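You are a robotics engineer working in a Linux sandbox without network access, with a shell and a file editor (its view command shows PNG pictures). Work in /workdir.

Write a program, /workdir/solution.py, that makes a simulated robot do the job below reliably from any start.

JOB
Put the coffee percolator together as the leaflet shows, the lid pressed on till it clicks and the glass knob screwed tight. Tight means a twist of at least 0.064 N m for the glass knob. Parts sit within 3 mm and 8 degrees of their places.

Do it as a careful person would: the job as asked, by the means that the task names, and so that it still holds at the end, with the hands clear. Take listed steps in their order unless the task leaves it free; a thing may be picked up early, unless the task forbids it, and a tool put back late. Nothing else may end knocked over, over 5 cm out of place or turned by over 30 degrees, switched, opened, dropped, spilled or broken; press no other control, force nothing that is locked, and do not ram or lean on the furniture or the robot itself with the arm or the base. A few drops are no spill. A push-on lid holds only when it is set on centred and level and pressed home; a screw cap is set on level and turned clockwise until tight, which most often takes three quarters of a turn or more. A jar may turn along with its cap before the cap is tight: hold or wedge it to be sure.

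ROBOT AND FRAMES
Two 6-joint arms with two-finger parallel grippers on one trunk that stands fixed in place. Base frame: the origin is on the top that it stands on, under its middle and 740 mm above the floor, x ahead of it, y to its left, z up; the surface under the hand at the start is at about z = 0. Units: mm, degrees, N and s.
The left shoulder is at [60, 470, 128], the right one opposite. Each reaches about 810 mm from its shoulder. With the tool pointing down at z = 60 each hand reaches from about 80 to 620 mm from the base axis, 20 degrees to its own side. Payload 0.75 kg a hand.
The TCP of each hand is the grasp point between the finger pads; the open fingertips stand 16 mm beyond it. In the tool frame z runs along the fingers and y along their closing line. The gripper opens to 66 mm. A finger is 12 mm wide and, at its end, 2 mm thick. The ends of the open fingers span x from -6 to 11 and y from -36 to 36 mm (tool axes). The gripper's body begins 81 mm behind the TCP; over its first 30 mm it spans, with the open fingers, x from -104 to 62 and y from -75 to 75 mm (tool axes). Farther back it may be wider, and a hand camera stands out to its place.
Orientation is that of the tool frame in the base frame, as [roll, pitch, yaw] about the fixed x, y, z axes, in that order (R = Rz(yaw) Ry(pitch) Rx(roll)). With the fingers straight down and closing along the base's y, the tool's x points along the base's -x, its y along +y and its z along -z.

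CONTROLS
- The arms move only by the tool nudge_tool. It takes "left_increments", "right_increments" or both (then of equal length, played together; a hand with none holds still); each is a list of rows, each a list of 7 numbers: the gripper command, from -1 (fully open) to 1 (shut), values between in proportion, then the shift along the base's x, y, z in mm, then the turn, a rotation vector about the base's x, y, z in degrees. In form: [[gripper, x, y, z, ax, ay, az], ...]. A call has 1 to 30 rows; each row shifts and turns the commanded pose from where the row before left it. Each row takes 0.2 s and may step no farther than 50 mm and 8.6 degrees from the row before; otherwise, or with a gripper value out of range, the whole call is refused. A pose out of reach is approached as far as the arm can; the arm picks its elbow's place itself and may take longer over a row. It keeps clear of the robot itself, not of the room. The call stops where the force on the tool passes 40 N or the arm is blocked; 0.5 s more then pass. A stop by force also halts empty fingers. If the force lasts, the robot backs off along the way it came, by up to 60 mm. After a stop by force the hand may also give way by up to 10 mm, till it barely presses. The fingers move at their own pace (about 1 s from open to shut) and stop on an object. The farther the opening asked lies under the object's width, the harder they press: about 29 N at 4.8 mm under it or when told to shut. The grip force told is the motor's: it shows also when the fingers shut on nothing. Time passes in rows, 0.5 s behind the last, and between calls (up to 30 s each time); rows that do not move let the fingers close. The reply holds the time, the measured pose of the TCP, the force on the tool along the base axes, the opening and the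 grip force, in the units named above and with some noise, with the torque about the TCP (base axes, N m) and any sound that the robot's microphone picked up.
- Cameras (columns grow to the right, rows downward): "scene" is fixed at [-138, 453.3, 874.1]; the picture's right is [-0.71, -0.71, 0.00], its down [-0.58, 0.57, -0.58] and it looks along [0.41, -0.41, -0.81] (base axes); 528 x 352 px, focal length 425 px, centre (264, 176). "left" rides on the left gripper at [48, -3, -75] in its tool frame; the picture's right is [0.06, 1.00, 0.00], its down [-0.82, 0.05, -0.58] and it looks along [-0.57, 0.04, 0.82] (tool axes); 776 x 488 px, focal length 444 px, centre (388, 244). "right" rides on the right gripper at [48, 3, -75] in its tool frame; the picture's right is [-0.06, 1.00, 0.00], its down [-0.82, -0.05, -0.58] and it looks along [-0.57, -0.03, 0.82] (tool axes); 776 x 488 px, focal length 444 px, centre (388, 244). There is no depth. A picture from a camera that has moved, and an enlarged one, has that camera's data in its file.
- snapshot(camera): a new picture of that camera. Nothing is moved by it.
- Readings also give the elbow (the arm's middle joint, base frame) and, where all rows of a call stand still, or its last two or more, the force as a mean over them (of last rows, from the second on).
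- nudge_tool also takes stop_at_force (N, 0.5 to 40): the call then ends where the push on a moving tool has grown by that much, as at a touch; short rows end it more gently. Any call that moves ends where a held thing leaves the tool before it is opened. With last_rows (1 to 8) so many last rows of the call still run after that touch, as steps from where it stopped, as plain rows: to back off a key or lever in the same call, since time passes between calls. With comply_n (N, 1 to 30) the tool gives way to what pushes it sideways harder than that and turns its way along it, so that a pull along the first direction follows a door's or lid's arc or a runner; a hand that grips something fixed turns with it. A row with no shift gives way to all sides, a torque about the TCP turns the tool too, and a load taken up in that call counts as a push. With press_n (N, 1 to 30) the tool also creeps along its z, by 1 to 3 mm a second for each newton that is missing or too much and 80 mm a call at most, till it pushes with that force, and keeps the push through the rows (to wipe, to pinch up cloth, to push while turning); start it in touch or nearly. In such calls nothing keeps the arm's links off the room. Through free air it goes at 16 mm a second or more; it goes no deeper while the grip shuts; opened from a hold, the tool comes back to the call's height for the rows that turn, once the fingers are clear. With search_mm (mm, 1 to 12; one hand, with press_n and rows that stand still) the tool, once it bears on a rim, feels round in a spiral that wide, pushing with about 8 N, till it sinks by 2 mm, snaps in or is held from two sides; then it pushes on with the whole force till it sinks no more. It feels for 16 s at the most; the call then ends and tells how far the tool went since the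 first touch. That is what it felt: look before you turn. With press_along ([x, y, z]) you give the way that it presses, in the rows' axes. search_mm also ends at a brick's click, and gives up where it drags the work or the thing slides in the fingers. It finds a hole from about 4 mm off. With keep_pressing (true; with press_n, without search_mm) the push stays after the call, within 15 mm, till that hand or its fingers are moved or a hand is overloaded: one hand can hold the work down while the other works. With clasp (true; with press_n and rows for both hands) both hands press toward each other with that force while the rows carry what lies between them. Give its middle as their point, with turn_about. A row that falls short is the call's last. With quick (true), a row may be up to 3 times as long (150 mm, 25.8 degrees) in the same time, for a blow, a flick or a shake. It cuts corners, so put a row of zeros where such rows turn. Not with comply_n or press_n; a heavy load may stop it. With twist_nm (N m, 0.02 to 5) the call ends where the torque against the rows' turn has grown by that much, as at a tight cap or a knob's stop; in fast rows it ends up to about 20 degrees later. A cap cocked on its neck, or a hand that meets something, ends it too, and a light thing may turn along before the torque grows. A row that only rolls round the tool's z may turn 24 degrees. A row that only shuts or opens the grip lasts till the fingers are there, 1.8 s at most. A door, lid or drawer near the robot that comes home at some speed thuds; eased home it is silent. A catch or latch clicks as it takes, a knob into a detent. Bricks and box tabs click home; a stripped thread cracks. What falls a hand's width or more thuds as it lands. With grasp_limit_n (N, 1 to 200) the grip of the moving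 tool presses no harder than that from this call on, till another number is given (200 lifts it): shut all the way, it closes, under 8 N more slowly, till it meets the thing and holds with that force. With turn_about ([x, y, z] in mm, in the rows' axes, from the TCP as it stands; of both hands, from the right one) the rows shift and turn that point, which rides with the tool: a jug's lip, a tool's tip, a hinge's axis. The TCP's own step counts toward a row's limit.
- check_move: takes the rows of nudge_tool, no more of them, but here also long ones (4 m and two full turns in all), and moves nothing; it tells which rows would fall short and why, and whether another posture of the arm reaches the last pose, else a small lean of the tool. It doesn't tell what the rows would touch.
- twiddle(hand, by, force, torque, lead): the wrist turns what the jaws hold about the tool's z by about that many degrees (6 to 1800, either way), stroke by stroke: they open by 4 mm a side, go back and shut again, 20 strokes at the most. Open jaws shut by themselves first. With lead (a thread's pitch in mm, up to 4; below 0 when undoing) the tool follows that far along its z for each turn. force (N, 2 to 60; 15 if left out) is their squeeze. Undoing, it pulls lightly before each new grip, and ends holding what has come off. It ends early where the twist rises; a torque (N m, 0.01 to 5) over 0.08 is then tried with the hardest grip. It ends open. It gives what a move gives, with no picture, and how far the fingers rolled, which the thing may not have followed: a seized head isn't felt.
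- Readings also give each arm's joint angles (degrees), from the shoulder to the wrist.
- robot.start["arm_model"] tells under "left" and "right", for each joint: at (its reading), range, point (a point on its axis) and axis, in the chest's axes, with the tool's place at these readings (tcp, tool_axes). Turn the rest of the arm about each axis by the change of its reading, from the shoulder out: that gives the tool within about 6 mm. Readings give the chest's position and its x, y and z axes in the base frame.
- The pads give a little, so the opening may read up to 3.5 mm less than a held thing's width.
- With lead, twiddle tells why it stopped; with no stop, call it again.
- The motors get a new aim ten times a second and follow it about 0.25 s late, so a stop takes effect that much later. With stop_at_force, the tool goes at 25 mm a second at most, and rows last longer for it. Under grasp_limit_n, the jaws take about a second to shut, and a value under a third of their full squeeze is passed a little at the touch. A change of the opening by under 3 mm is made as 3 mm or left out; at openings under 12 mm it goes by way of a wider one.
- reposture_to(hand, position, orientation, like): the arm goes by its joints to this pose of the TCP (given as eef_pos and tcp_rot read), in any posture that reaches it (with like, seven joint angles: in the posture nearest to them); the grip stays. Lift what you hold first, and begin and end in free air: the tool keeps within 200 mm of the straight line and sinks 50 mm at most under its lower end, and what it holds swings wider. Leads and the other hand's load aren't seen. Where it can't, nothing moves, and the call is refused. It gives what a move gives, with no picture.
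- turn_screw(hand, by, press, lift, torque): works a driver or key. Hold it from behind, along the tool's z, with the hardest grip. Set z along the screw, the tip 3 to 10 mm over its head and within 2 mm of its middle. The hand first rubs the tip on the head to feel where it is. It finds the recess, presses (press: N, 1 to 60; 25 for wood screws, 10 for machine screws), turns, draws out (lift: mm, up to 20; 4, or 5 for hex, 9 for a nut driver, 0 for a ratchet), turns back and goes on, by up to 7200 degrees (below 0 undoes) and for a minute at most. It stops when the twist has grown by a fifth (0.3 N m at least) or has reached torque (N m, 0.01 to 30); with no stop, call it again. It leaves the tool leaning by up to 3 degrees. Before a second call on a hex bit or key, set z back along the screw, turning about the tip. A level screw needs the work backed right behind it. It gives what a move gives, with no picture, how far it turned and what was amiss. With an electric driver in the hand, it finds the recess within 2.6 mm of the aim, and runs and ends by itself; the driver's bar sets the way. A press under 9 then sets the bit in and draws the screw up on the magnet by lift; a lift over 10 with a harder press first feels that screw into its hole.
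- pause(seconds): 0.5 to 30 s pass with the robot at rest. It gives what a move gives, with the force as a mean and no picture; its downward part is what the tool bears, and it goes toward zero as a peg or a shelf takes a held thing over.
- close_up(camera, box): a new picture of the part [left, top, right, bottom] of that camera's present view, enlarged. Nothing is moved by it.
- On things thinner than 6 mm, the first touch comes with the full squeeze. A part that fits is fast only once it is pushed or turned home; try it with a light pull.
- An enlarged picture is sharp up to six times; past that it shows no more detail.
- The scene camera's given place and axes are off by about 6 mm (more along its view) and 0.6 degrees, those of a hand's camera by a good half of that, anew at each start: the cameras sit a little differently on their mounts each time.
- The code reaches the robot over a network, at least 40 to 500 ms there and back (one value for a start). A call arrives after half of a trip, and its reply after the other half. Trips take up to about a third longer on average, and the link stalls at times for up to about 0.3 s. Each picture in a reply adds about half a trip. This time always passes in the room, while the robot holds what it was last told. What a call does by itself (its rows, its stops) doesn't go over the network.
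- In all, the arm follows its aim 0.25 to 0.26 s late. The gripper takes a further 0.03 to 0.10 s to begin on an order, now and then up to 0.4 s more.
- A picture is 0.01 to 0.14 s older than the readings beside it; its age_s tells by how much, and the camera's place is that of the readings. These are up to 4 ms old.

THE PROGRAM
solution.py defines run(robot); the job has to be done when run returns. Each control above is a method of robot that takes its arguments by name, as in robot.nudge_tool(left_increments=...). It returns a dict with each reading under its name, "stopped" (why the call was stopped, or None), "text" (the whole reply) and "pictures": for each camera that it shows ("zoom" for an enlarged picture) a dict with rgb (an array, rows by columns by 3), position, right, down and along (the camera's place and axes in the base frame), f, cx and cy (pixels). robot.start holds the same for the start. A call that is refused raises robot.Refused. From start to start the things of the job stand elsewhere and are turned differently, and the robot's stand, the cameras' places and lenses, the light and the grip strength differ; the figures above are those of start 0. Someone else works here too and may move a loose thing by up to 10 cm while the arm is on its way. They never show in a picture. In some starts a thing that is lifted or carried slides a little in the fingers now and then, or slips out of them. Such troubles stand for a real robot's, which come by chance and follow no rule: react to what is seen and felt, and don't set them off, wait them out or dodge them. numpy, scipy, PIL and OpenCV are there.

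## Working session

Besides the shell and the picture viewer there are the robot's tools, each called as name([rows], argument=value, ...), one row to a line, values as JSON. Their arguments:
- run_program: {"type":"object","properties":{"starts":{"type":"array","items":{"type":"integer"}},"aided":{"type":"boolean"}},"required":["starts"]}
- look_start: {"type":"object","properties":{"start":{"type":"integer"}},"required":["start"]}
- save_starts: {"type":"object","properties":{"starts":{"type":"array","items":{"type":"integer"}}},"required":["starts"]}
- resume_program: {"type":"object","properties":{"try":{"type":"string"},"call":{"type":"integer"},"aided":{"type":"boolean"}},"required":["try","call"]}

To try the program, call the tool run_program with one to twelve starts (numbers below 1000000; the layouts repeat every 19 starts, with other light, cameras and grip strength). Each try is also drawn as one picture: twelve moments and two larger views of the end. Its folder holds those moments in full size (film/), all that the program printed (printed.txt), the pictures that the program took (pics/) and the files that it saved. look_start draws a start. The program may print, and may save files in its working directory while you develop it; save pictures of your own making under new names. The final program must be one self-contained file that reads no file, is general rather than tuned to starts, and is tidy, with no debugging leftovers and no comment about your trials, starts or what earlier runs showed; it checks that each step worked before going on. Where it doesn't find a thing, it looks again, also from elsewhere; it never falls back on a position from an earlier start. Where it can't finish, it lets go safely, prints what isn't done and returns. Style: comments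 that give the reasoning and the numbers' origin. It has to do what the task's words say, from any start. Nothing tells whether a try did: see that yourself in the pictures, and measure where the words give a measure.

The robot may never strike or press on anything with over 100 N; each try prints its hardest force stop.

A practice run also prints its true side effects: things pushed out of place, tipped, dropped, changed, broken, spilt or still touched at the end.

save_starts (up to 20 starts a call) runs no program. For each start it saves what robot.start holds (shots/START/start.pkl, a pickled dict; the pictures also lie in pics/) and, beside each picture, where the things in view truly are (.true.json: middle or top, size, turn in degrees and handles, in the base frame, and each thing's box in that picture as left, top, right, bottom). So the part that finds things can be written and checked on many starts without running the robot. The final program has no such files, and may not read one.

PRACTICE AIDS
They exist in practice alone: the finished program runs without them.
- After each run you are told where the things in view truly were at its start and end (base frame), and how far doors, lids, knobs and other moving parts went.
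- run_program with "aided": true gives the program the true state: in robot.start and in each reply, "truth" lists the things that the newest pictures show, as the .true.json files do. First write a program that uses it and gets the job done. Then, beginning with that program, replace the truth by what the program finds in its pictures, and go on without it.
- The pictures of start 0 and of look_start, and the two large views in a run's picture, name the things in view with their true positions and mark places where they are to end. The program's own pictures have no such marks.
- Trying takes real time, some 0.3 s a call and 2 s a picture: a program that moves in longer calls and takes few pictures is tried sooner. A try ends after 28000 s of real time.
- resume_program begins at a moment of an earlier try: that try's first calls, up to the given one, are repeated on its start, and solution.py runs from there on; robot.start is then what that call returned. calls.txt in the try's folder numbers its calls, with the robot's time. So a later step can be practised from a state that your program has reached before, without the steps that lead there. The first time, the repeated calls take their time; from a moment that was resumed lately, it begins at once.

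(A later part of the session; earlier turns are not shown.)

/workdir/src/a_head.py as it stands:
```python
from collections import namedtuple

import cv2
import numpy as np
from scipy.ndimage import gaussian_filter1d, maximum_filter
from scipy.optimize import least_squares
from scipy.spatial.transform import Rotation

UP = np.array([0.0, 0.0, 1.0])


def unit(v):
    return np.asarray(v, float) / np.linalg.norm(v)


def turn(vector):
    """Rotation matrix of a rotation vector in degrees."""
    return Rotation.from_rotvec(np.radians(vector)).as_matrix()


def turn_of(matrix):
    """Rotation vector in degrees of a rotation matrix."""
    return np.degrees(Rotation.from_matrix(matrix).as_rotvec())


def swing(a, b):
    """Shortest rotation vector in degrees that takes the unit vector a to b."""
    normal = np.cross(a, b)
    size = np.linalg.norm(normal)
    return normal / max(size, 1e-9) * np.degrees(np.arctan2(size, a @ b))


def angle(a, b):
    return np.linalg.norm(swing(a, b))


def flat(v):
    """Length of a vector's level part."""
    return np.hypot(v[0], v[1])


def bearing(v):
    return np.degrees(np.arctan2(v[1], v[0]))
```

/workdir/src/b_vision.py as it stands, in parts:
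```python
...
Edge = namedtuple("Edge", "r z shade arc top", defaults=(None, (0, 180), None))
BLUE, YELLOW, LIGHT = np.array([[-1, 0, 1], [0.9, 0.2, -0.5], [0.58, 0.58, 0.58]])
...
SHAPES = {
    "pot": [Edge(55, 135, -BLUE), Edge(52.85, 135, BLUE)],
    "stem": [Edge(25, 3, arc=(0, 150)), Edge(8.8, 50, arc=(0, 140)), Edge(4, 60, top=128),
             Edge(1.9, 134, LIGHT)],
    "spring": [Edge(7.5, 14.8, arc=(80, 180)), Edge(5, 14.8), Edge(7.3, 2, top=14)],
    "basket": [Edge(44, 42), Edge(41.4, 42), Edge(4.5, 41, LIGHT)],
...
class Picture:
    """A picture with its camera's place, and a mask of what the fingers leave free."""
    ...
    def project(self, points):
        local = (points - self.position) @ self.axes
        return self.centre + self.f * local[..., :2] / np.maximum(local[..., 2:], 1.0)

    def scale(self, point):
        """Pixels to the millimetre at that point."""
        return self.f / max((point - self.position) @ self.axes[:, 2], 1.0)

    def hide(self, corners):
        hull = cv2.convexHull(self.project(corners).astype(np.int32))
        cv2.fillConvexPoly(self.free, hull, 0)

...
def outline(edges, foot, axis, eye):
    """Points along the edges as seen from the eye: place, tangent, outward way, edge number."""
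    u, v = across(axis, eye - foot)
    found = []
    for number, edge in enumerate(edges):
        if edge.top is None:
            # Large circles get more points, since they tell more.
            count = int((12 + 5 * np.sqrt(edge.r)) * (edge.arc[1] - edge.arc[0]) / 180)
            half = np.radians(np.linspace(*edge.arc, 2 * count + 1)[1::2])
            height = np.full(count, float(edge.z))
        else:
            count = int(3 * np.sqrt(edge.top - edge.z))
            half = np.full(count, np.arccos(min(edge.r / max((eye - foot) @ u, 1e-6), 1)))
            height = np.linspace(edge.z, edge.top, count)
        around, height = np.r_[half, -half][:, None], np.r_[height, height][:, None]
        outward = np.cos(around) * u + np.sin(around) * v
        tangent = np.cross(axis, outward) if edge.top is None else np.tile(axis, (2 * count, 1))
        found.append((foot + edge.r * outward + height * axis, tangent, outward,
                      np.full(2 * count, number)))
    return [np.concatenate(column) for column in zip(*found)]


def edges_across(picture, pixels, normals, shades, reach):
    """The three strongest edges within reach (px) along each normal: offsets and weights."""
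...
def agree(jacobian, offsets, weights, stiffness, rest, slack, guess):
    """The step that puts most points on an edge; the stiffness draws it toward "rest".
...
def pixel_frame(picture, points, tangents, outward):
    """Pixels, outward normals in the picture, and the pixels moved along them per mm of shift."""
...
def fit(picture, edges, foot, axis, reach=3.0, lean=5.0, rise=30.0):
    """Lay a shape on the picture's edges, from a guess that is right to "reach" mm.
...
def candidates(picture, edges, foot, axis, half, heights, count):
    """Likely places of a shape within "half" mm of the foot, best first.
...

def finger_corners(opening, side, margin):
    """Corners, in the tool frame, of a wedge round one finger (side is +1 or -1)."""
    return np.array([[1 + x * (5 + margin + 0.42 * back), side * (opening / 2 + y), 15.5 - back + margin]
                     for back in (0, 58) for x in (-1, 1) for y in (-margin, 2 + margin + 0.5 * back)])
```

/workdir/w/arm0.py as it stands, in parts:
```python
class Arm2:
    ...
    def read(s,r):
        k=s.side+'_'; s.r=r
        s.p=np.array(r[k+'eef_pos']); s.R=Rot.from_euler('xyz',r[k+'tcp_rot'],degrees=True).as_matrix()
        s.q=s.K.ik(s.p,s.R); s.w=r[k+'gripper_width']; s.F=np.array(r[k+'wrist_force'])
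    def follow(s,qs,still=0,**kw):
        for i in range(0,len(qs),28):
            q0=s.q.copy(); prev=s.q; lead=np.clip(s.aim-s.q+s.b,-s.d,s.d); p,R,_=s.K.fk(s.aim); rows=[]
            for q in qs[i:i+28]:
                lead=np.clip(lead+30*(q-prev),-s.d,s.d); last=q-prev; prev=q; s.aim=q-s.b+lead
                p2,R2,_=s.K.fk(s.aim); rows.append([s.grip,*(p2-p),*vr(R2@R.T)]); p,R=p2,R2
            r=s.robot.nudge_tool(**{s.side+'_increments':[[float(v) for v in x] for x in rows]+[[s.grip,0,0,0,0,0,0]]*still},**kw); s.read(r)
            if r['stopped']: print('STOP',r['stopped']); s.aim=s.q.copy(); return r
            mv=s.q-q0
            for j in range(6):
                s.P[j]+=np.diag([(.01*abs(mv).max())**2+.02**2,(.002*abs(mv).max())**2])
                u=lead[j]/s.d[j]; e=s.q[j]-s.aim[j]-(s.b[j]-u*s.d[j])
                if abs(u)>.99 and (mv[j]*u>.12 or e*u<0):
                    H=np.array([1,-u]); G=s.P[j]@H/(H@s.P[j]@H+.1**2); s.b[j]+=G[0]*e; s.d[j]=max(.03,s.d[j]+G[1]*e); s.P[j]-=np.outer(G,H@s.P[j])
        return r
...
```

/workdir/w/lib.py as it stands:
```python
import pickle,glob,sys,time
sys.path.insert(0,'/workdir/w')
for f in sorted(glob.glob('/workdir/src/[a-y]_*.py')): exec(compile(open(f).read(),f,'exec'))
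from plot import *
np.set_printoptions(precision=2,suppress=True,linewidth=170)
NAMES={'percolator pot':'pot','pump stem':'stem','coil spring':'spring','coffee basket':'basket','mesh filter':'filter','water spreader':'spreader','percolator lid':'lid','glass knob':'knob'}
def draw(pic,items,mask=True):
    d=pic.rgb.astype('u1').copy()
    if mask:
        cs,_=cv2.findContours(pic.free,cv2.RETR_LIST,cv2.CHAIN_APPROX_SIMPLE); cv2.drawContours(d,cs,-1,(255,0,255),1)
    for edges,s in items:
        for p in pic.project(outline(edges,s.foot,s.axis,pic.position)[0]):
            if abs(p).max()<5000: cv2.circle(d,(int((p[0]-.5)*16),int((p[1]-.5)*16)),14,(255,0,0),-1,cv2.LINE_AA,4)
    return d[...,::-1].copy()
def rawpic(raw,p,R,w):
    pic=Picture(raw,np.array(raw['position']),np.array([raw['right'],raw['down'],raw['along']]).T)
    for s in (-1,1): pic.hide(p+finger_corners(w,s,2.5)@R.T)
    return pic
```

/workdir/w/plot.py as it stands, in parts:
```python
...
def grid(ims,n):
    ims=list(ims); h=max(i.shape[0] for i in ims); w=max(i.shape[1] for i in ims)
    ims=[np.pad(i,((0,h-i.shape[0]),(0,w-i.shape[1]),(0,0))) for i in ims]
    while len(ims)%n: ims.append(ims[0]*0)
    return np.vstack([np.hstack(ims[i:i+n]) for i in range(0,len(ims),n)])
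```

View /workdir/w/a.png

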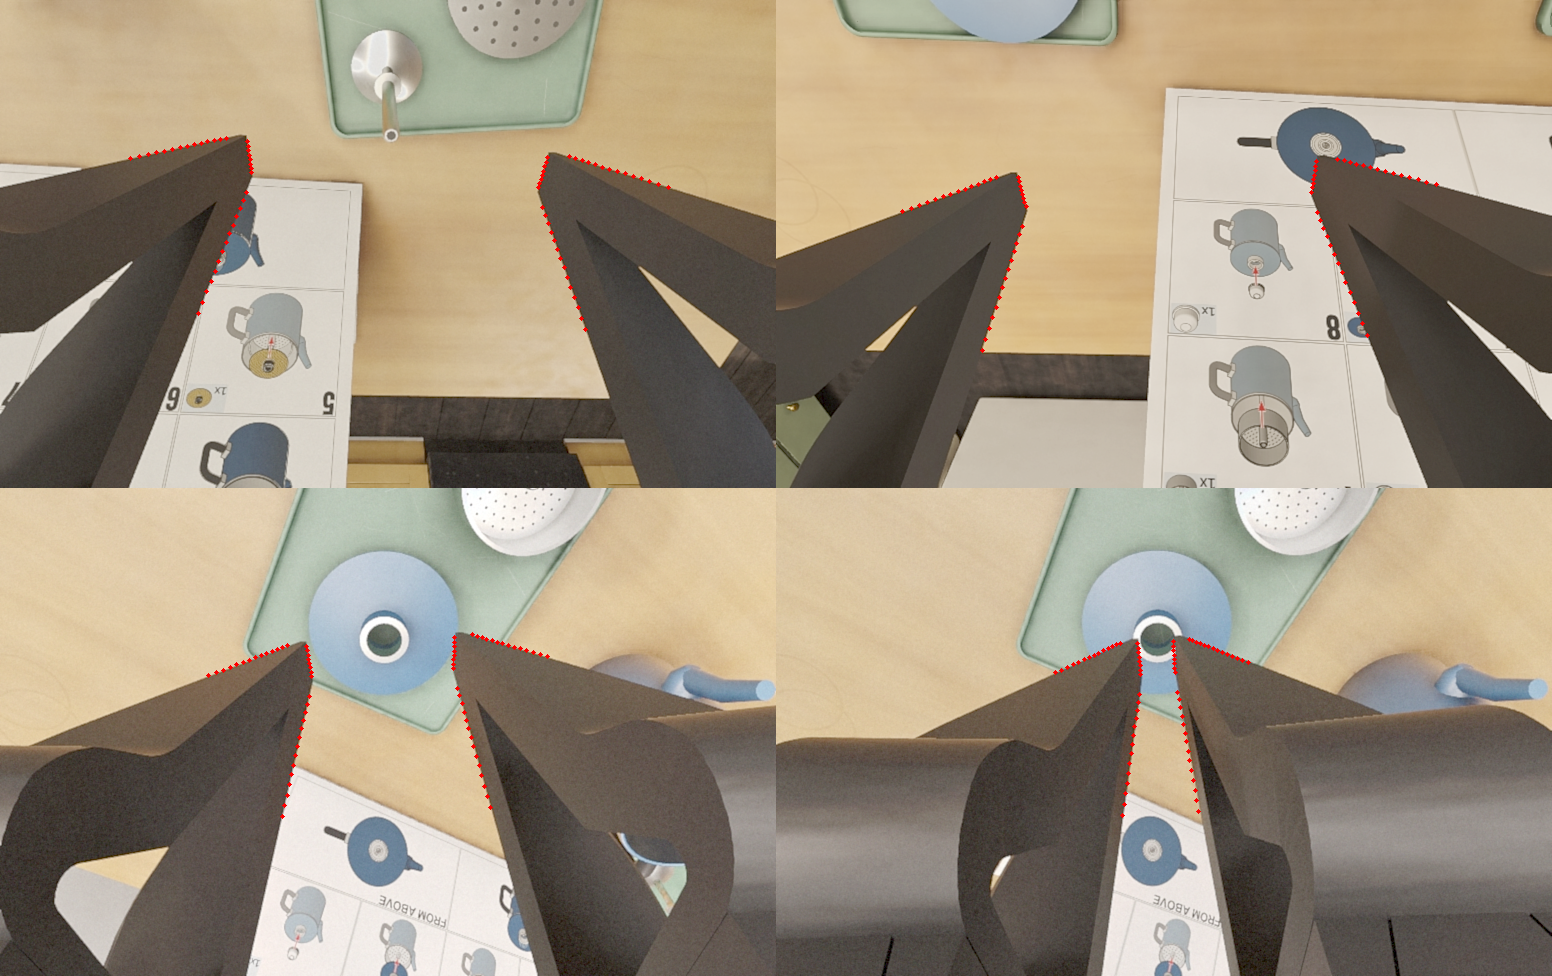

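```bash
cd /workdir; cat > w/e14.py <<'E'
exec(open('w/lib.py').read())
import json
for st in range(19):
    S=pickle.load(open(f'shots/{st}/start.pkl','rb')); T={}
    for f in glob.glob(f'shots/{st}/pics/*.true.json'):
        for t in json.load(open(f))['things']: T[t['name']]=t
    L=T.get('percolator leaflet'); s=''
    for n,k in NAMES.items():
        if n in T:
            c=np.array(T[n]['centre'][:2]); s+=' %s(%d,%d)'%(k[:3],*c)
            if L:
                a=np.radians(L['yaw']+90); s+='%d'%((np.array(L['centre'][:2])-c)@[np.cos(a),np.sin(a)]-96)
    print(st,np.round(S['pictures']['scene']['position']).astype(int),round(S['pictures']['left']['f']),s)
E
python3 w/e14.py; cat > w/e15.py <<'E'
exec(open('w/lib.py').read())
o={x[0]:x for x in pickle.load(open('runs/003_start0/survey.pkl','rb'))}
print(list(o))
ims=[o[k][2]['rgb'][::-1,::-1,::-1] for k in o if any(s in k for s in ('spring','knob','stem'))]
cv2.imwrite('w/a.png',grid(ims[:6],2))
E
python3 w/e15.py
```

```text
0 [-138  453  874] 444  pot(200,15)234 ste(349,201)98 spr(294,213)154 bas(169,-176)252 fil(184,244)266 spr(300,289)153 lid(307,-220)111 kno(174,-338)235
1 [-1014  2156  1311] 444  pot(229,-33)198 ste(339,175)95 bas(172,-238)248 spr(281,258)156 lid(319,-235)101
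2 [-281  437  726] 444  pot(274,-51)206 ste(393,167)76 spr(250,171)218 bas(187,-266)304 fil(240,262)223 spr(350,259)114 lid(325,-278)167 kno(220,-345)275
3 [-249 -485  843] 444  pot(189,12)186 ste(278,207)87 spr(132,195)233 bas(98,-175)287 fil(115,267)247 spr(228,295)132 lid(228,-180)157 kno(154,-333)239
4 [-129  482  850] 444  pot(302,-22)173 ste(381,212)102 spr(248,219)235 bas(206,-208)262 fil(224,299)262 spr(334,302)152 lid(337,-198)131 kno(233,-336)231
5 [-275  523  694] 444  pot(178,-54)194 ste(283,142)100 spr(161,141)221 bas(129,-236)234 fil(121,219)265 spr(231,229)156 lid(277,-253)85 kno(120,-327)238
6 [ -671 -1224   852] 444  pot(256,5)178 ste(331,225)114 bas(188,-223)234 fil(170,226)275 spr(276,310)174 lid(325,-250)95
7 [-220  877 1488] 444  pot(208,-52)225 ste(330,152)121 bas(172,-238)245 fil(167,174)286 spr(278,238)181 lid(320,-254)96 kno(302,-388)102
8 [-21 395 925] 444  pot(308,-41)162 ste(387,159)86 spr(317,167)156 bas(197,-264)269 fil(231,248)244 spr(341,249)134 lid(338,-277)128 kno(261,-393)203
9 [ -321 -1200  1158] 444  pot(170,14)264 ste(348,209)73 spr(300,182)123 bas(169,-204)280 fil(192,209)229 spr(292,293)123 lid(305,-231)147 kno(204,-306)252
10 [-413 -789 1510] 444  pot(295,-48)188 ste(379,138)100 bas(232,-303)255 fil(219,174)260 spr(340,232)138 lid(370,-314)117 kno(271,-378)217
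11 [-278  319  882] 444  pot(176,-34)185 ste(280,140)75 spr(148,134)207 bas(122,-238)246 fil(120,222)232 spr(230,228)122 lid(261,-249)108 kno(196,-387)177
12 [-254  567  762] 444  pot(153,17)175 ste(238,189)93 spr(174,183)157 bas(67,-193)257 fil(75,286)257 spr(191,278)141 lid(212,-226)111
13 [-164  506  801] 444  pot(230,22)208 ste(330,190)96 spr(208,198)217 bas(160,-223)294 fil(170,272)250 spr(280,278)140 lid(306,-226)149 kno(283,-335)180
14 [-355  488  710] 444  pot(210,-47)160 ste(283,167)75 spr(119,125)241 bas(122,-238)257 fil(92,212)264 spr(211,238)144 lid(274,-252)106
15 [-286 -842 1024] 444  pot(281,-35)184 ste(381,167)80 bas(238,-237)230 fil(218,241)242 spr(327,253)133 lid(372,-271)97 kno(378,-382)93
16 [-434  452  634] 444  pot(227,14)213 ste(326,198)95 spr(158,203)262 bas(141,-232)324 fil(178,301)231 spr(288,292)123 lid(276,-214)188
17 [-288  635  626] 444  pot(255,7)175 ste(333,214)82 spr(159,247)254 bas(189,-199)255 fil(187,318)221 spr(296,308)113 lid(324,-233)123 kno(179,-306)272
18 [-440  877 1401] 444  pot(266,-58)215 ste(387,179)99 bas(198,-263)280 fil(236,254)251 spr(347,272)140 lid(353,-265)125 kno(329,-381)147
['stem', 'stem2', 'spring', 'spring2', 'spreader', 'spreader2', 'filter', 'filter2', 'pot', 'pot2', 'lid', 'lid2', 'basket', 'basket2', 'knob', 'knob2']
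```

View /workdir/w/a.png

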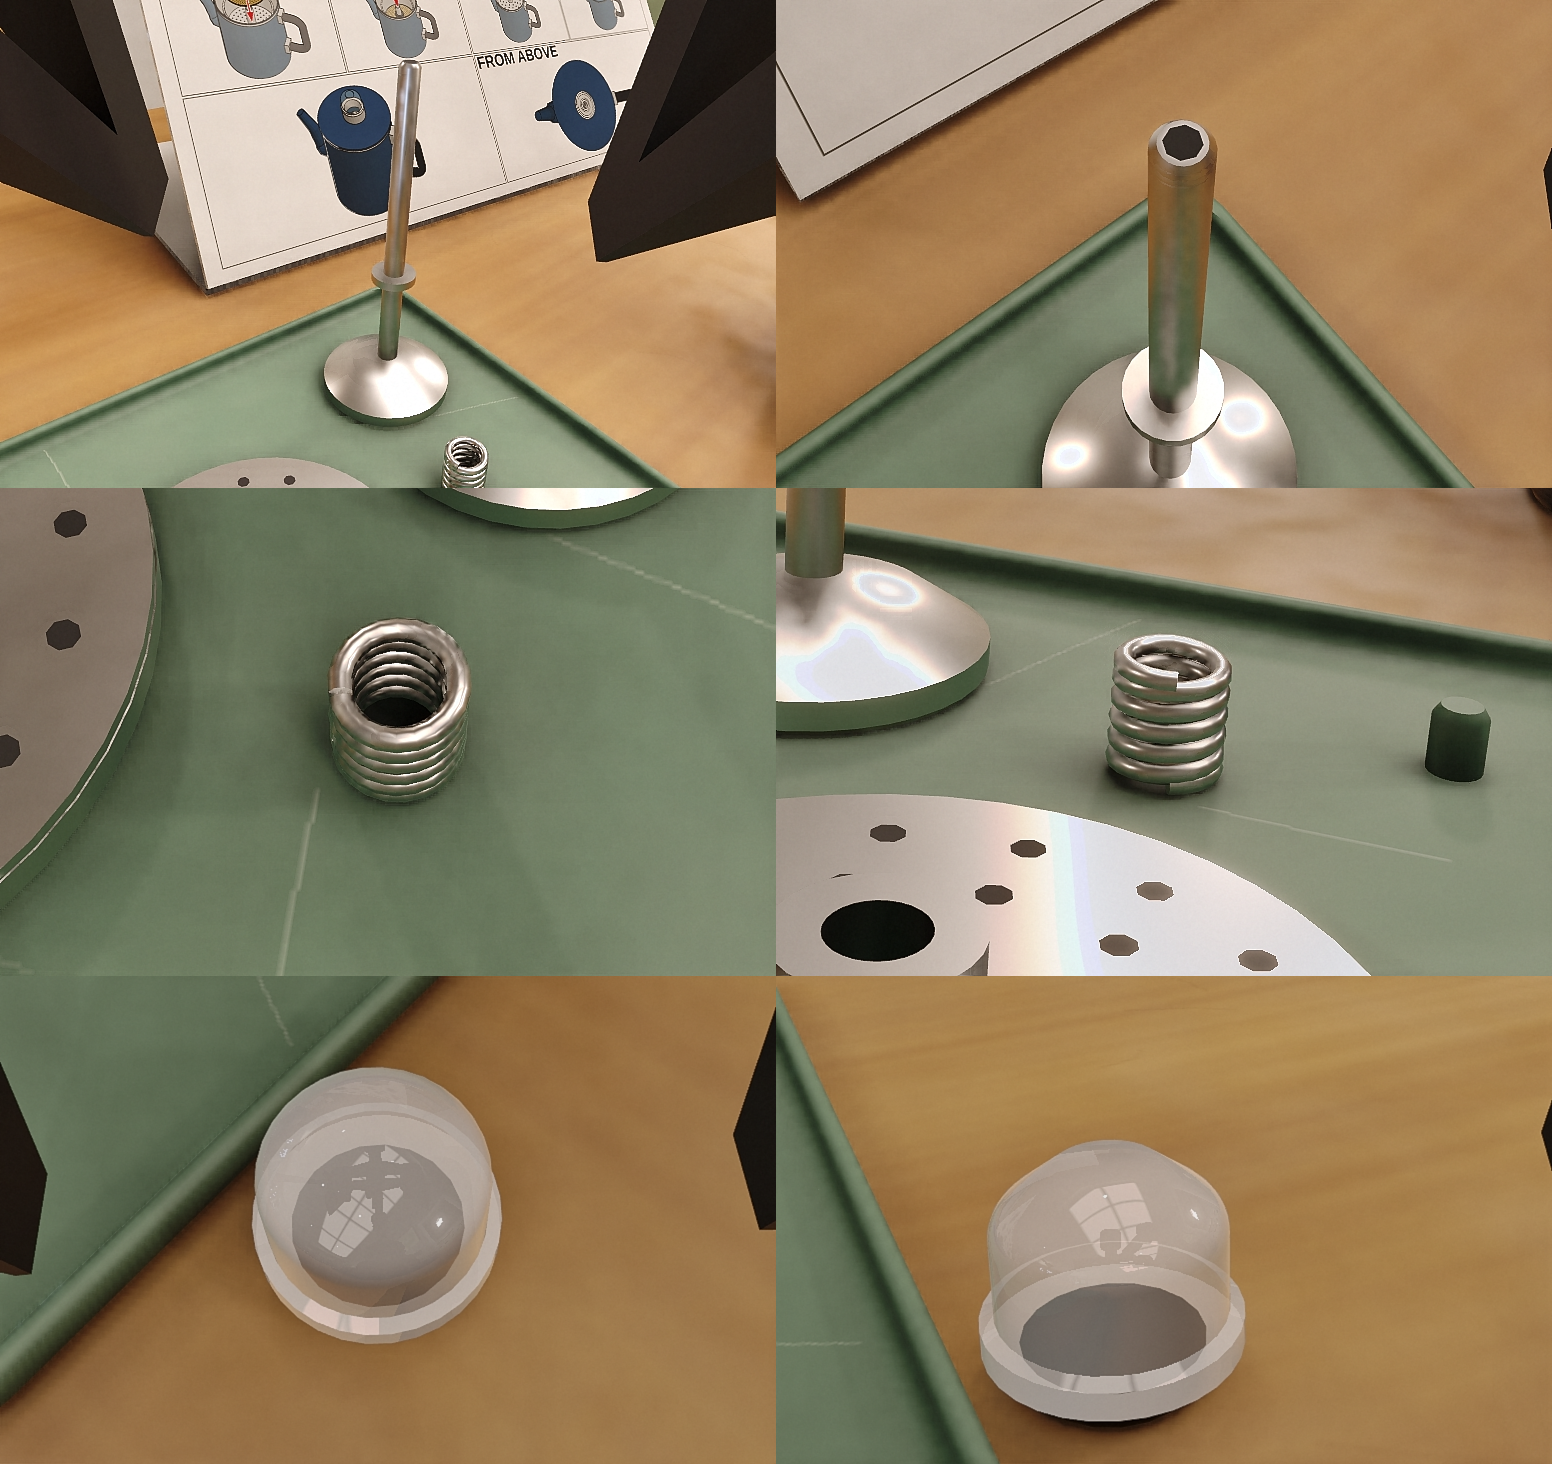

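```bash
cd /workdir; python3 - <<'E'
import pickle,numpy as np
S=pickle.load(open('shots/1/start.pkl','rb'))
np.set_printoptions(precision=8)
p=S['pictures']['left']; print({k:v for k,v in p.items() if k!='rgb'}); print(S['left_eef_pos'],S['left_tcp_rot'],S['left_joint angles']); print(S['arm_model']['left']['range']); print([k for k in S])
o=pickle.load(open('runs/003_start0/survey.pkl','rb')); print({k:v for k,v in o[0][1].items() if k!='rgb'}); print({k:v for k,v in o[0][2].items() if k!='rgb'}); print(o[0][3]['text'])
E
ls runs/007_start3 runs/007_start3/pics | head -20; head -5 runs/007_start3/calls.txt | cut -c1-200
```

```text
{'position': array([262.6, 168.2, 340.4]), 'right': array([-0.0547,  0.9983,  0.0189]), 'down': array([0.8256, 0.0346, 0.5633]), 'along': array([ 0.5617,  0.0464, -0.826 ]), 'f': 443.8, 'cx': 388.0, 'cy': 244.0, 'age_s': 0.016}
[309.4, 172.5, 264.6] [179.0, -0.9, 179.8] [50.0, 7.2, 0.0, 74.0, 0.0, 100.2, 49.8]
[[-175.0, 175.0], [-104.0, 70.0], [0.0, 0.0], [2.0, 178.0], [-175.0, 175.0], [-105.0, 126.0], [-175.0, 175.0]]
['stopped', 'text', 'clock', 'left_eef_pos', 'left_tcp_rot', 'left_wrist_force', 'left_torque', 'left_gripper_width', 'left_grip_force', 'left_joint angles', 'left_elbow', 'right_eef_pos', 'right_tcp_rot', 'right_wrist_force', 'right_torque', 'right_gripper_width', 'right_grip_force', 'right_joint angles', 'right_elbow', 'chest position', 'chest axes', 'pictures', 'arm_model']
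{'position': array([188.3, 359.1, 202. ]), 'right': array([ 0.6764,  0.736 , -0.0271]), 'down': array([ 0.2696, -0.2132,  0.9391]), 'along': array([ 0.6854, -0.6425, -0.3427]), 'f': 443.8, 'cx': 388.0, 'cy': 244.0, 'age_s': 0.03}
{'position': array([188.3, 359.1, 202. ]), 'right': array([ 0.6764,  0.736 , -0.027 ]), 'down': array([ 0.2696, -0.2133,  0.9391]), 'along': array([ 0.6854, -0.6424, -0.3427]), 'f': 704.5, 'cx': 399.5, 'cy': 365.4, 'age_s': 0.041}
clock: 4.5
left_eef_pos: [248.1, 302.3, 168.1]
left_tcp_rot: [179.5, 35.0, 134.3]
left_wrist_force: [0.9, 1.0, 1.7]
left_torque: [0.04, 0.03, -0.02]
left_gripper_width: 65.9
left_grip_force: 0.0
left_joint angles: [39.0, -42.0, 0.0, 143.3, 4.9, 43.9, -9.0]
left_elbow: [-61.1, 568.1, 391.1]
right_eef_pos: [282.3, -54.0, 262.9]
right_tcp_rot: [-179.0, -0.6, -179.4]
right_wrist_force: [2.2, 2.8, 2.7]
right_torque: [-0.06, 0.0, -0.01]
right_gripper_width: 65.9
right_grip_force: 0.0
right_joint angles: [61.9, 27.5, 0.0, 43.9, 0.1, 109.8, 61.2]
right_elbow: [150.1, -301.0, 366.9]
left joints allow a turn about the tool's z of: [160.0, -180.0]
chest position: [-0.1, 0.1, 128.1]
chest axes: [[1.0, 0.0, 0.0], [0.0, 1.0, 0.0], [0.0, 0.0, 1.0]]
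runs/007_start3:
calls.txt
exp.pkl
film
film.png
pics
printed.txt
solution.py

runs/007_start3/pics:
000_left.json
000_left.png
000_right.json
000_right.png
000_scene.json
000_scene.png
005_left.json
005_left.png
008_left.json
008_left.png
1 3.2 s nudge_tool
2 7.5 s nudge_tool
3 10.7 s nudge_tool
4 10.8 s snapshot
5 13.0 s nudge_tool
```

```bash
cd /workdir; python3 - <<'E'
s=open('src/a_head.py').read()
s=s.replace('''    return Rotation.from_rotvec(np.radians(vector)).as_matrix()''','''    return cv2.Rodrigues(np.radians(np.asarray(vector, float)))[0]''')
s=s.replace('''UP = np.array([0.0, 0.0, 1.0])
''','''UP = np.array([0.0, 0.0, 1.0])
LEVEL = np.array([1.0, 1.0, 0.0])


class Trouble(Exception):
    """A step has not worked."""
''')
s=s.replace('''def bearing(v):
    return np.degrees(np.arctan2(v[1], v[0]))
''','''def bearing(v):
    return np.degrees(np.arctan2(v[1], v[0]))


def wrap(degrees):
    return (degrees + 180) % 360 - 180
''')
open('src/a_head.py','w').write(s)
s=open('src/b_vision.py').read()
s=s.replace('''    "spring": [Edge(7.5, 14.8, arc=(80, 180)), Edge(5, 14.8), Edge(7.3, 2, top=14)],''','''    "spring": [Edge(7.3, 14.3, -LIGHT, (60, 180)), Edge(5.2, 14.3, LIGHT), Edge(7.3, 2, top=14)],''')
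s=s.replace('''        else:
            count = int(3 * np.sqrt(edge.top - edge.z))
            half = np.full(count, np.arccos(min(edge.r / max((eye - foot) @ u, 1e-6), 1)))
''','''        elif (eye - foot) @ u < 4 * edge.r:
            continue  # From nearly straight above, a cylinder shows no sides.
        else:
            count = int(3 * np.sqrt(edge.top - edge.z))
            half = np.full(count, np.arccos(edge.r / ((eye - foot) @ u)))
''')
s=s[:s.index('def finger_corners')]+'''def search(picture, name, foot, half, heights, count=3, lean=0.5):
    """Sightings of an upright part within "half" mm of the foot, best first."""
    edges, heights = SHAPES[name], np.asarray(heights, float)
    rise = max(np.ptp(heights) / 2, 1.5)
    found = [fit(picture, edges, place, UP, min(4.0, 0.3 * edges[0].r), lean, rise)
             for place in candidates(picture, edges, foot, UP, half, heights, count)]
    return sorted((s for s in found if s.seen > 0.3), key=lambda s: -s.match * min(s.seen, 0.6))


# The outline of one finger as its own camera sees it, in the tool frame with y
# counted from the pad: both corners of its end, and a point along each side.
FINGER_END = np.array([[7.4, 0, 16.5], [-2.5, 0, 16.5]])
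FINGER_LINES = [(FINGER_END[0], FINGER_END[1], [0, -1, 0]),
                (FINGER_END[1], [-15.7, 3.7, -20], [0, -1, 0]),
                (FINGER_END[0] + [0, 1.9, 0], [12.6, 14.0, -10], [1, 0, 1])]
FINGER = np.array([[9, -1, 17.5], [-4, -1, 17.5], [9, 3, 17.5], [19, 26, -36], [-28, 5, -49],
                   [-30, 70, -49], [20, 70, -40]])
FINGER_MOUNT = np.array([[x, y, -45] for x in (-30, 29) for y in (5, 70)])


def on_fingers(points, opening):
    return [(points + [0, opening / 2, 0]) * [1, side, 1] for side in (-1, 1)]


def finger_shift(picture, opening):
    """How far the fingers lie from where a picture posed in the tool frame expects them."""
    share = np.linspace(0.12, 0.88, 12)[:, None]
    points, tangents, outward = (
        np.concatenate(on_fingers(np.concatenate(rows), gap)) for rows, gap in (
            ([a + share * (b - a) for a, b, _ in FINGER_LINES], opening),
            ([0 * share + unit(b - a) for a, b, _ in FINGER_LINES], 0),
            ([0 * share + way for _, _, way in FINGER_LINES], 0)))
    shift = np.zeros(3)
    for reach, slack in ((50, 3.0), (20, 2.0), (8, 1.5), (4, 1.2)):
        pixels, normals, jacobian = pixel_frame(picture, points + shift, tangents, outward)
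        offsets, weights = edges_across(picture, pixels, normals, np.tile(LIGHT, (len(points), 1)), reach)
        step, hits = agree(jacobian, offsets, weights, 0.02 * np.eye(3), -shift, slack, reach > 4)
        shift += step
    return shift, hits.mean()
'''
open('src/b_vision.py','w').write(s)
E
cat > src/c_arm.py <<'E'


# ---------------------------------------------------------------------------
# The arms.
# ---------------------------------------------------------------------------

JOINT_AXES = np.eye(3)[[2, 1, 1, 0, 1, 0]]
TOOL_AT_REST = np.array([[0, 0, 1.0], [0, 1, 0], [-1, 0, 0]])
# The joints' ranges, narrowed so that the elbow stays bent and clear of what stands
# behind the shoulder, and the wrist is never straight.
LOWEST = np.array([-170, -52, 35, -85, 10, -172])
HIGHEST = np.array([170, 66, 170, 85, 122, 172])
# Where parts are held: mid-pad, 6 mm from the fingers' ends (tool frame).
PAD = np.array([2.5, 0, 10.5])

Shot = namedtuple("Shot", "raw joints opening")


def tool_axes(heading, tilt):
    """The tool pointing down with its camera looking toward the heading, then tilted that way."""
    return turn([0, 0, heading]) @ turn([0, -tilt, 0]) @ np.diag([-1.0, 1, -1])


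def camera_axes(raw):
    return np.array([raw["right"], raw["down"], raw["along"]]).T


class Linkage:
    """An arm's geometry, and what lies between its readings and its true pose."""

    # Zero errors of five joints, sag of four (degrees), turn of the camera on its
    # mount (degrees) and height of the shoulder (mm): how large each may be.
    DOUBT = np.array([2, 2, 2.5, 2.5, 2.5, 1, 1, 1, 1, 0.4, 0.4, 0.4, 2])

    def __init__(self, start, side):
        model = start["arm_model"][side]
        points = np.array(model["point"])
        upper = points[3] - points[1]
        self.shoulder = points[1] + np.round(start["chest position"])
        self.upper, self.fore = np.linalg.norm(upper), np.linalg.norm(points[5] - points[3])
        self.hand = np.linalg.norm(model["tcp"] - points[5])
        # The elbow stands off the upper arm's line by this angle.
        self.crank = 90 - model["at"][1] - np.degrees(np.arcsin(upper[2] / self.upper))
        self.links = np.zeros((6, 3))
        self.links[1] = turn([0, self.crank, 0]) @ UP * self.upper
        self.links[3, 0], self.links[5, 0] = self.fore, self.hand
        self.errors = np.zeros(len(self.DOUBT))
        self.origin = np.zeros(3)

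    def chain(self, joints):
        """The pose that the readings give for these joints, and what a weight at the TCP asks of each."""
        place, axes, hinges = self.shoulder, np.eye(3), []
        for axis, degrees, link in zip(JOINT_AXES, joints - [0, 0, 90, 0, 0, 0], self.links):
            hinges.append((place, axes @ axis))
            axes = axes @ turn(axis * degrees)
            place = place + axes @ link
        levers = [(place - at)[0] * axis[1] - (place - at)[1] * axis[0] for at, axis in hinges]
        return place, axes @ TOOL_AT_REST, np.array(levers)

    def solve(self, place, axes):
        """The joints for a pose as the readings give it, elbow up; out of reach, the arm is straight."""
        wrist = place - self.hand * axes[:, 2] - self.shoulder
        out, span = flat(wrist), np.linalg.norm(wrist)
        cosine = (self.upper ** 2 + span ** 2 - self.fore ** 2) / (2 * self.upper * span)
        lift = np.arctan2(wrist[2], out) + np.arccos(np.clip(cosine, -1, 1))
        slope = bearing([out - self.upper * np.cos(lift), wrist[2] - self.upper * np.sin(lift)])
        forearm = turn([0, 0, bearing(wrist)]) @ turn([0, -slope, 0])
        rest = Rotation.from_matrix(forearm.T @ axes @ TOOL_AT_REST.T).as_euler("XYX", degrees=True)
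        shoulder = 90 - self.crank - np.degrees(lift)
        return np.array([bearing(wrist), shoulder, 90 - shoulder - slope, *rest])

    def bend(self, joints):
        """What each joint truly has beyond its reading; sag goes with the lever, per 400 mm."""
        return np.r_[0, self.errors[:5]] + np.r_[0, self.errors[5:9], 0] * self.chain(joints)[2] / 400

    def pose(self, joints):
        place, axes, _ = self.chain(joints + self.bend(joints))
        return place + self.origin + self.errors[12] * UP, axes

    def joints(self, place, axes):
        true = self.solve(place - self.origin - self.errors[12] * UP, axes)
        return true - self.bend(true - self.bend(true))

    def room(self, place, axes):
        """Degrees left to the nearest joint limit; below 0 the pose can't be had."""
        joints = self.joints(place, axes)
        return min((joints - LOWEST).min(), (HIGHEST - joints).min())

    def outward(self, point):
        return bearing(point - self.shoulder)


class Arm:
    """Moves, grip and camera of one arm, in true coordinates as far as they are known."""

    def __init__(self, robot, side):
        self.robot, self.side = robot, side
        self.sign = 1 if side == "left" else -1
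        self.linkage = Linkage(robot.start, side)
        self.read(robot.start)
        raw = robot.start["pictures"][side]
        place, axes, _ = self.linkage.chain(self.joints)
        self.mount = axes.T @ (raw["position"] - place), axes.T @ camera_axes(raw)
        self.mount_shift = np.zeros(3)
        self.grip, self.held = -1.0, None
        # A soft joint with friction comes to rest at its aim plus a bias, short of that by
        # a dead band.  Both are learnt move by move (degrees; one Kalman filter a joint).
        self.aim, self.bias = self.joints, np.zeros(6)
        self.band = np.array([0.45, 0.7, 0.5, 0.12, 0.12, 0.3])
        self.spread = np.array([np.diag([1, (band / 2) ** 2]) for band in self.band])

    def read(self, reply):
        self.reply = reply
        axes = Rotation.from_euler("xyz", reply[self.side + "_tcp_rot"], degrees=True).as_matrix()
        self.joints = self.linkage.solve(np.array(reply[self.side + "_eef_pos"]), axes)
        self.opening = reply[self.side + "_gripper_width"]

    @property
    def axes(self):
        return self.linkage.pose(self.joints)[1]

    def where(self, point=PAD):
        """Where a point of the tool frame is."""
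        place, axes = self.linkage.pose(self.joints)
        return place + axes @ point

    # -- moving

    def send(self, rows, **options):
        rows = [[float(self.grip), *map(float, row)] for row in rows]
        self.read(self.robot.nudge_tool(**{self.side + "_increments": rows}, **options))
        return self.reply["stopped"]

    def forget_aim(self):
        """After a stop or a press the robot's aim is somewhere near where the arm is."""
        self.aim = self.joints - self.bias
        self.spread[:, 0, 0] += 1

    def follow(self, path, **options):
        """Go through the joint positions, leading each joint by its dead band."""
        for first in range(0, len(path), 30):
            start = before = self.joints
            lead = np.clip(self.aim + self.bias - start, -self.band, self.band)
            place, axes, _ = self.linkage.chain(self.aim)
            rows = []
            for joints in path[first:first + 30]:
                lead = np.clip(lead + 30 * (joints - before), -self.band, self.band)
                before, self.aim = joints, joints - self.bias + lead
                new_place, new_axes, _ = self.linkage.chain(self.aim)
                rows.append([*(new_place - place), *turn_of(new_axes @ axes.T)])
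                place, axes = new_place, new_axes
            if self.send(rows, **options):
                self.forget_aim()
                raise Trouble(f"the {self.side} arm was stopped: {self.reply['stopped']}")
            self.learn(self.joints - start, lead / self.band)

    def learn(self, moved, leads):
        far = np.abs(moved).max()
        for j, lead in enumerate(leads):
            # The bias is mostly sag, which changes as the arm travels.
            self.spread[j] += np.diag([(0.01 * far) ** 2 + 0.02 ** 2, (0.002 * far) ** 2])
            surprise = self.joints[j] - self.aim[j] - self.bias[j] + lead * self.band[j]
            # Only a joint that slid, or one that stuck although it was led, tells anything.
            if abs(lead) > 0.99 and (moved[j] * lead > 0.12 or surprise * lead < 0):
                row = np.array([1, -lead])
                gain = self.spread[j] @ row / (row @ self.spread[j] @ row + 0.1 ** 2)
                self.bias[j] += gain[0] * surprise
                self.band[j] = max(0.03, self.band[j] + gain[1] * surprise)
                self.spread[j] -= np.outer(gain, row @ self.spread[j])

    def go(self, goal, axes=None, point=PAD, pace=25.0, **options):
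        """Bring a point of the tool to the goal, at up to "pace" mm a row.

        The way is an arc about the shoulder, and the tool turns about the vertical the way
        round that the wrist allows, so what it holds stays upright."""
        axes = self.axes if axes is None else axes
        ends, leans = [], []
        for place, frame in ((self.where(point), self.axes), (goal, axes)):
            heading, outward = bearing(frame[:, 1]) - 90, self.linkage.outward(place)
            roll = self.linkage.joints(place - frame @ point, frame)[5]
            ends.append([flat(place - self.linkage.shoulder), outward, place[2],
                         wrap(heading - outward + roll) - roll])
            leans.append(turn([0, 0, -heading]) @ frame)

        def pose_at(share):
            out, outward, height, aside = np.add(ends[0], share * np.subtract(ends[1], ends[0]))
            frame = turn([0, 0, outward + aside]) @ turn(share * turn_of(leans[1] @ leans[0].T)) @ leans[0]
            place = self.linkage.shoulder * LEVEL + turn([0, 0, outward]) @ [out, 0, height]
            return place - frame @ point, frame

        # Rows are eased in and out, which makes the middle ones half as long again.
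        poses = [pose_at(share) for share in np.linspace(0, 1, 9)]
        rows = 1 + int(12 * max(max(np.linalg.norm(a[0] - b[0]) / pace,
                                    np.linalg.norm(turn_of(a[1] @ b[1].T)) / 6)
                                for a, b in zip(poses, poses[1:])))
        shares = np.arange(1, rows + 1) / rows
        self.follow([self.linkage.joints(*pose_at(s * s * (3 - 2 * s))) for s in shares], **options)

    def rise(self, height, **options):
        """Go straight up by that much, or as far toward it as the arm reaches."""
        place, axes = self.linkage.pose(self.joints)
        while height > 0 and self.linkage.room(place + height * UP, axes) < -3:
            height -= 5
        if height > 0:
            self.go(self.where() + height * UP, **options)

    def edge(self, goal, point, joints, rows=1, **options):
        """Bring a point of the tool to the goal by these joints alone, the others left stuck."""
        def place(change):
            tried = self.joints.copy()
            tried[joints] += change
            tcp, axes = self.linkage.pose(tried)
            return tcp + axes @ point

        # Two joints can only set it level-wise.
        counts = LEVEL if len(joints) == 2 else 1
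        change = np.zeros(6)
        change[joints] = least_squares(lambda c: (place(c) - goal) * counts, np.zeros(len(joints))).x
        self.follow([self.joints + change * (k + 1) / rows for k in range(rows)], **options)

    def settle(self, goal, axes, point=PAD, within=0.3, height_within=1.0):
        """Creep up on a pose.  The wrist has far less friction, so it does the last millimetres."""
        for _ in range(8):
            miss = goal - self.where(point)
            if flat(miss) > 3 or np.linalg.norm(turn_of(axes @ self.axes.T)) > 1.2:
                self.go(goal, axes, point, pace=10)
            elif abs(miss[2]) > height_within:
                self.edge(goal, point, [1, 3, 4])
            elif flat(miss) > within:
                self.edge(goal, point, [3, 4])
            else:
                break

    def open(self, width):
        self.grip, self.held = max(1 - width / 33, -1), None
        self.send([[0] * 6])

    def shut(self):
        self.grip = 1
        self.send([[0] * 6])

    # -- looking

    def camera(self, joints):
        """The camera's true place and axes; its mount turns about the pads, which fix its place."""
        place, axes = self.linkage.pose(joints)
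        twist = turn(self.linkage.errors[9:12])
        return place + axes @ (PAD + twist @ (self.mount[0] + self.mount_shift - PAD)), axes @ twist @ self.mount[1]

    def shoot(self, centre=None, radius=None):
        """A new picture, enlarged to a ball about the centre if one is given."""
        size = np.array([776, 488])
        if centre is None:
            raw = self.robot.snapshot(camera=self.side)["pictures"][self.side]
        else:
            whole = Picture(self.robot.start["pictures"][self.side], *self.camera(self.joints))
            half = size / 2 * np.clip(radius * whole.scale(centre) / (size[1] / 2), 1 / 6, 1)
            middle = np.clip(whole.project(centre), half, size - half)
            box = [float(v) for v in (*(middle - half), *(middle + half))]
            raw = self.robot.close_up(camera=self.side, box=box)["pictures"]["zoom"]
        # The picture's own data tell where the joints stood, should they have crept.
        axes = camera_axes(raw) @ self.mount[1].T
        self.joints = self.linkage.solve(raw["position"] - axes @ self.mount[0], axes)
        return Shot(raw, self.joints, self.opening)

    def view(self, shot):
        picture = Picture(shot.raw, *self.camera(shot.joints))
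        self.mask(picture, shot.joints, shot.opening)
        return picture

    def mask(self, picture, joints, opening):
        place, axes = self.linkage.pose(joints)
        for corners in on_fingers(FINGER, opening) + on_fingers(FINGER_MOUNT, opening):
            picture.hide(place + corners @ axes.T)

    def look(self, centre=None, radius=None):
        return self.view(self.shoot(centre, radius))

    def find_fingers(self, shots):
        """Correct the camera's place on its mount, which is some mm off, by where the fingers show."""
        found = sorted((finger_shift(Picture(shot.raw, *self.mount), shot.opening) for shot in shots),
                       key=lambda result: -result[1])
        self.mount_shift = -np.median([shift for shift, _ in found[:3]], axis=0)

    def calibrate(self, seen):
        """Find the linkage's errors from sightings (name, shot, sighting) of parts at rest.

        A part stands upright, at a known height, and in one place from every side."""
        local = []
        for _, shot, sighting in seen:
            place, axes = self.camera(shot.joints)
            local.append((axes.T @ (sighting.foot - place), axes.T @ sighting.axis))
        names = np.array([name for name, _, _ in seen])
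        heights = np.where(names == "pot", 0, TRAY)
        sure = np.array([sighting.match * sighting.seen for _, _, sighting in seen])[:, None]

        def misses(errors):
            self.linkage.errors = errors
            cameras = {id(shot): shot for _, shot, _ in seen}
            cameras = {key: self.camera(shot.joints) for key, shot in cameras.items()}
            poses = [cameras[id(shot)] for _, shot, _ in seen]
            feet = np.array([place + axes @ foot for (place, axes), (foot, _) in zip(poses, local)])
            leans = np.array([np.degrees(axes @ axis)[:2] for (_, axes), (_, axis) in zip(poses, local)])
            feet[:, 2] -= heights
            for name in set(names):
                feet[names == name, :2] -= feet[names == name, :2].mean(0)
            return np.r_[(sure * np.c_[feet, leans / 0.6]).ravel(), errors / self.linkage.DOUBT]

        result = least_squares(misses, self.linkage.errors, loss="soft_l1", max_nfev=40)
        return np.linalg.norm(misses(result.x)[:5 * len(seen)].reshape(-1, 5), axis=1)
E
cat > w/e16.py <<'E'
exec(open('w/lib.py').read())
TRAY=5
class Rb: pass
for st in (3,8,13):
    tr,o=pickle.load(open(f'runs/007_start{st}/exp.pkl','rb')); rb=Rb(); rb.start=pickle.load(open(f'shots/{st}/start.pkl','rb'))
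    for side in ('left','right'):
        A=Arm(rb,side); shots=[Shot(x[5],x[4],x[6]) for x in o if x[0]==side]
        t=time.time(); r=[finger_shift(Picture(s.raw,*A.mount),s.opening) for s in shots[:8]]
        print(st,side,np.median([x[0] for x in r],0),np.std([x[0] for x in r],0),np.array([x[1] for x in r]),round(time.time()-t,1))
r=[]
for st in range(20):
    rb=Rb(); rb.start=pickle.load(open(f'shots/{st}/start.pkl','rb'))
    for side in ('left','right'):
        A=Arm(rb,side); s,m=finger_shift(Picture(rb.start['pictures'][side],*A.mount),A.opening); r.append([*s,m])
print(np.array(r).T)
E
python3 w/e16.py
```

```text
3 left [-2.37 -1.75 -0.84] [0.02 0.04 0.21] [0.9  0.93 0.91 0.92 0.91 0.8  0.82 0.62] 0.2
3 right [ 3.51 -2.05 -2.02] [0.02 0.02 0.05] [1.   1.   0.96 1.   0.77 0.89 0.77 0.89] 0.2
8 left [1.41 0.65 0.38] [0.05 0.03 0.11] [0.97 0.96 0.89 0.99 0.91 0.73 0.93 0.61] 0.2
8 right [-2.8   0.12  2.94] [0.01 0.02 0.06] [1.   1.   0.95 0.96 0.87 0.89 0.72 0.85] 0.2
13 left [ 3.55 -0.5  -0.  ] [0.02 0.02 0.05] [1.   0.96 0.99 1.   0.82 0.97 0.99 0.93] 0.2
13 right [ 2.29 -0.69 -3.4 ] [0.01 0.01 0.06] [1.   1.   0.99 1.   0.96 0.93 0.83 0.76] 0.2
[[-4.27  2.03  2.88 -0.17 -2.27  0.87 -2.32  3.51  5.96 -0.89  0.37 -1.49  1.74 -0.57 -0.42  3.04  1.41 -2.82 -3.21 -3.5  -4.84  1.95  3.49 -8.08 -2.04  3.8   3.56
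   2.3  -2.54  8.12 -6.83  1.16  7.36  0.95  0.48  2.08  0.89  5.7  -2.41  3.52]
 [ 0.4   0.77  1.65  1.53  1.58 -1.63 -1.76 -2.04  1.65 -1.46  0.58  0.46  3.78 -1.43  0.35  4.67  0.64  0.1  -0.67 -0.38 -0.35 -1.94 -1.53  0.23 -2.47  2.07 -0.51
  -0.68 -0.37 -1.54  0.77 -0.93  2.27  3.21 -1.63  1.47 -0.67  2.77  0.59 -0.8 ]
 [ 4.8  -2.46 -0.08  2.97 -1.74  0.96 -0.89 -2.11 -3.12 -3.35 -4.91 -1.19 -6.64  2.28 -4.34 -6.4   0.4   2.93  0.71  9.22  3.61 -1.7  -2.55  7.87  0.44 -0.27 -0.08
  -3.42 -0.06  0.4   1.96 -4.76 -3.69 -0.95 -2.85 -2.67  2.38 -6.92 -1.63 -3.38]
 [ 1.    0.99  1.    0.96  1.    1.    0.95  0.99  1.    0.97  0.99  1.    0.96  0.99  0.66  0.98  0.99  0.91  1.    1.    1.    1.    0.72  0.97  0.97  0.67  1.
   1.    0.81  1.    0.82  1.    1.    1.    1.    0.97  1.    0.94  0.96  0.97]]
```

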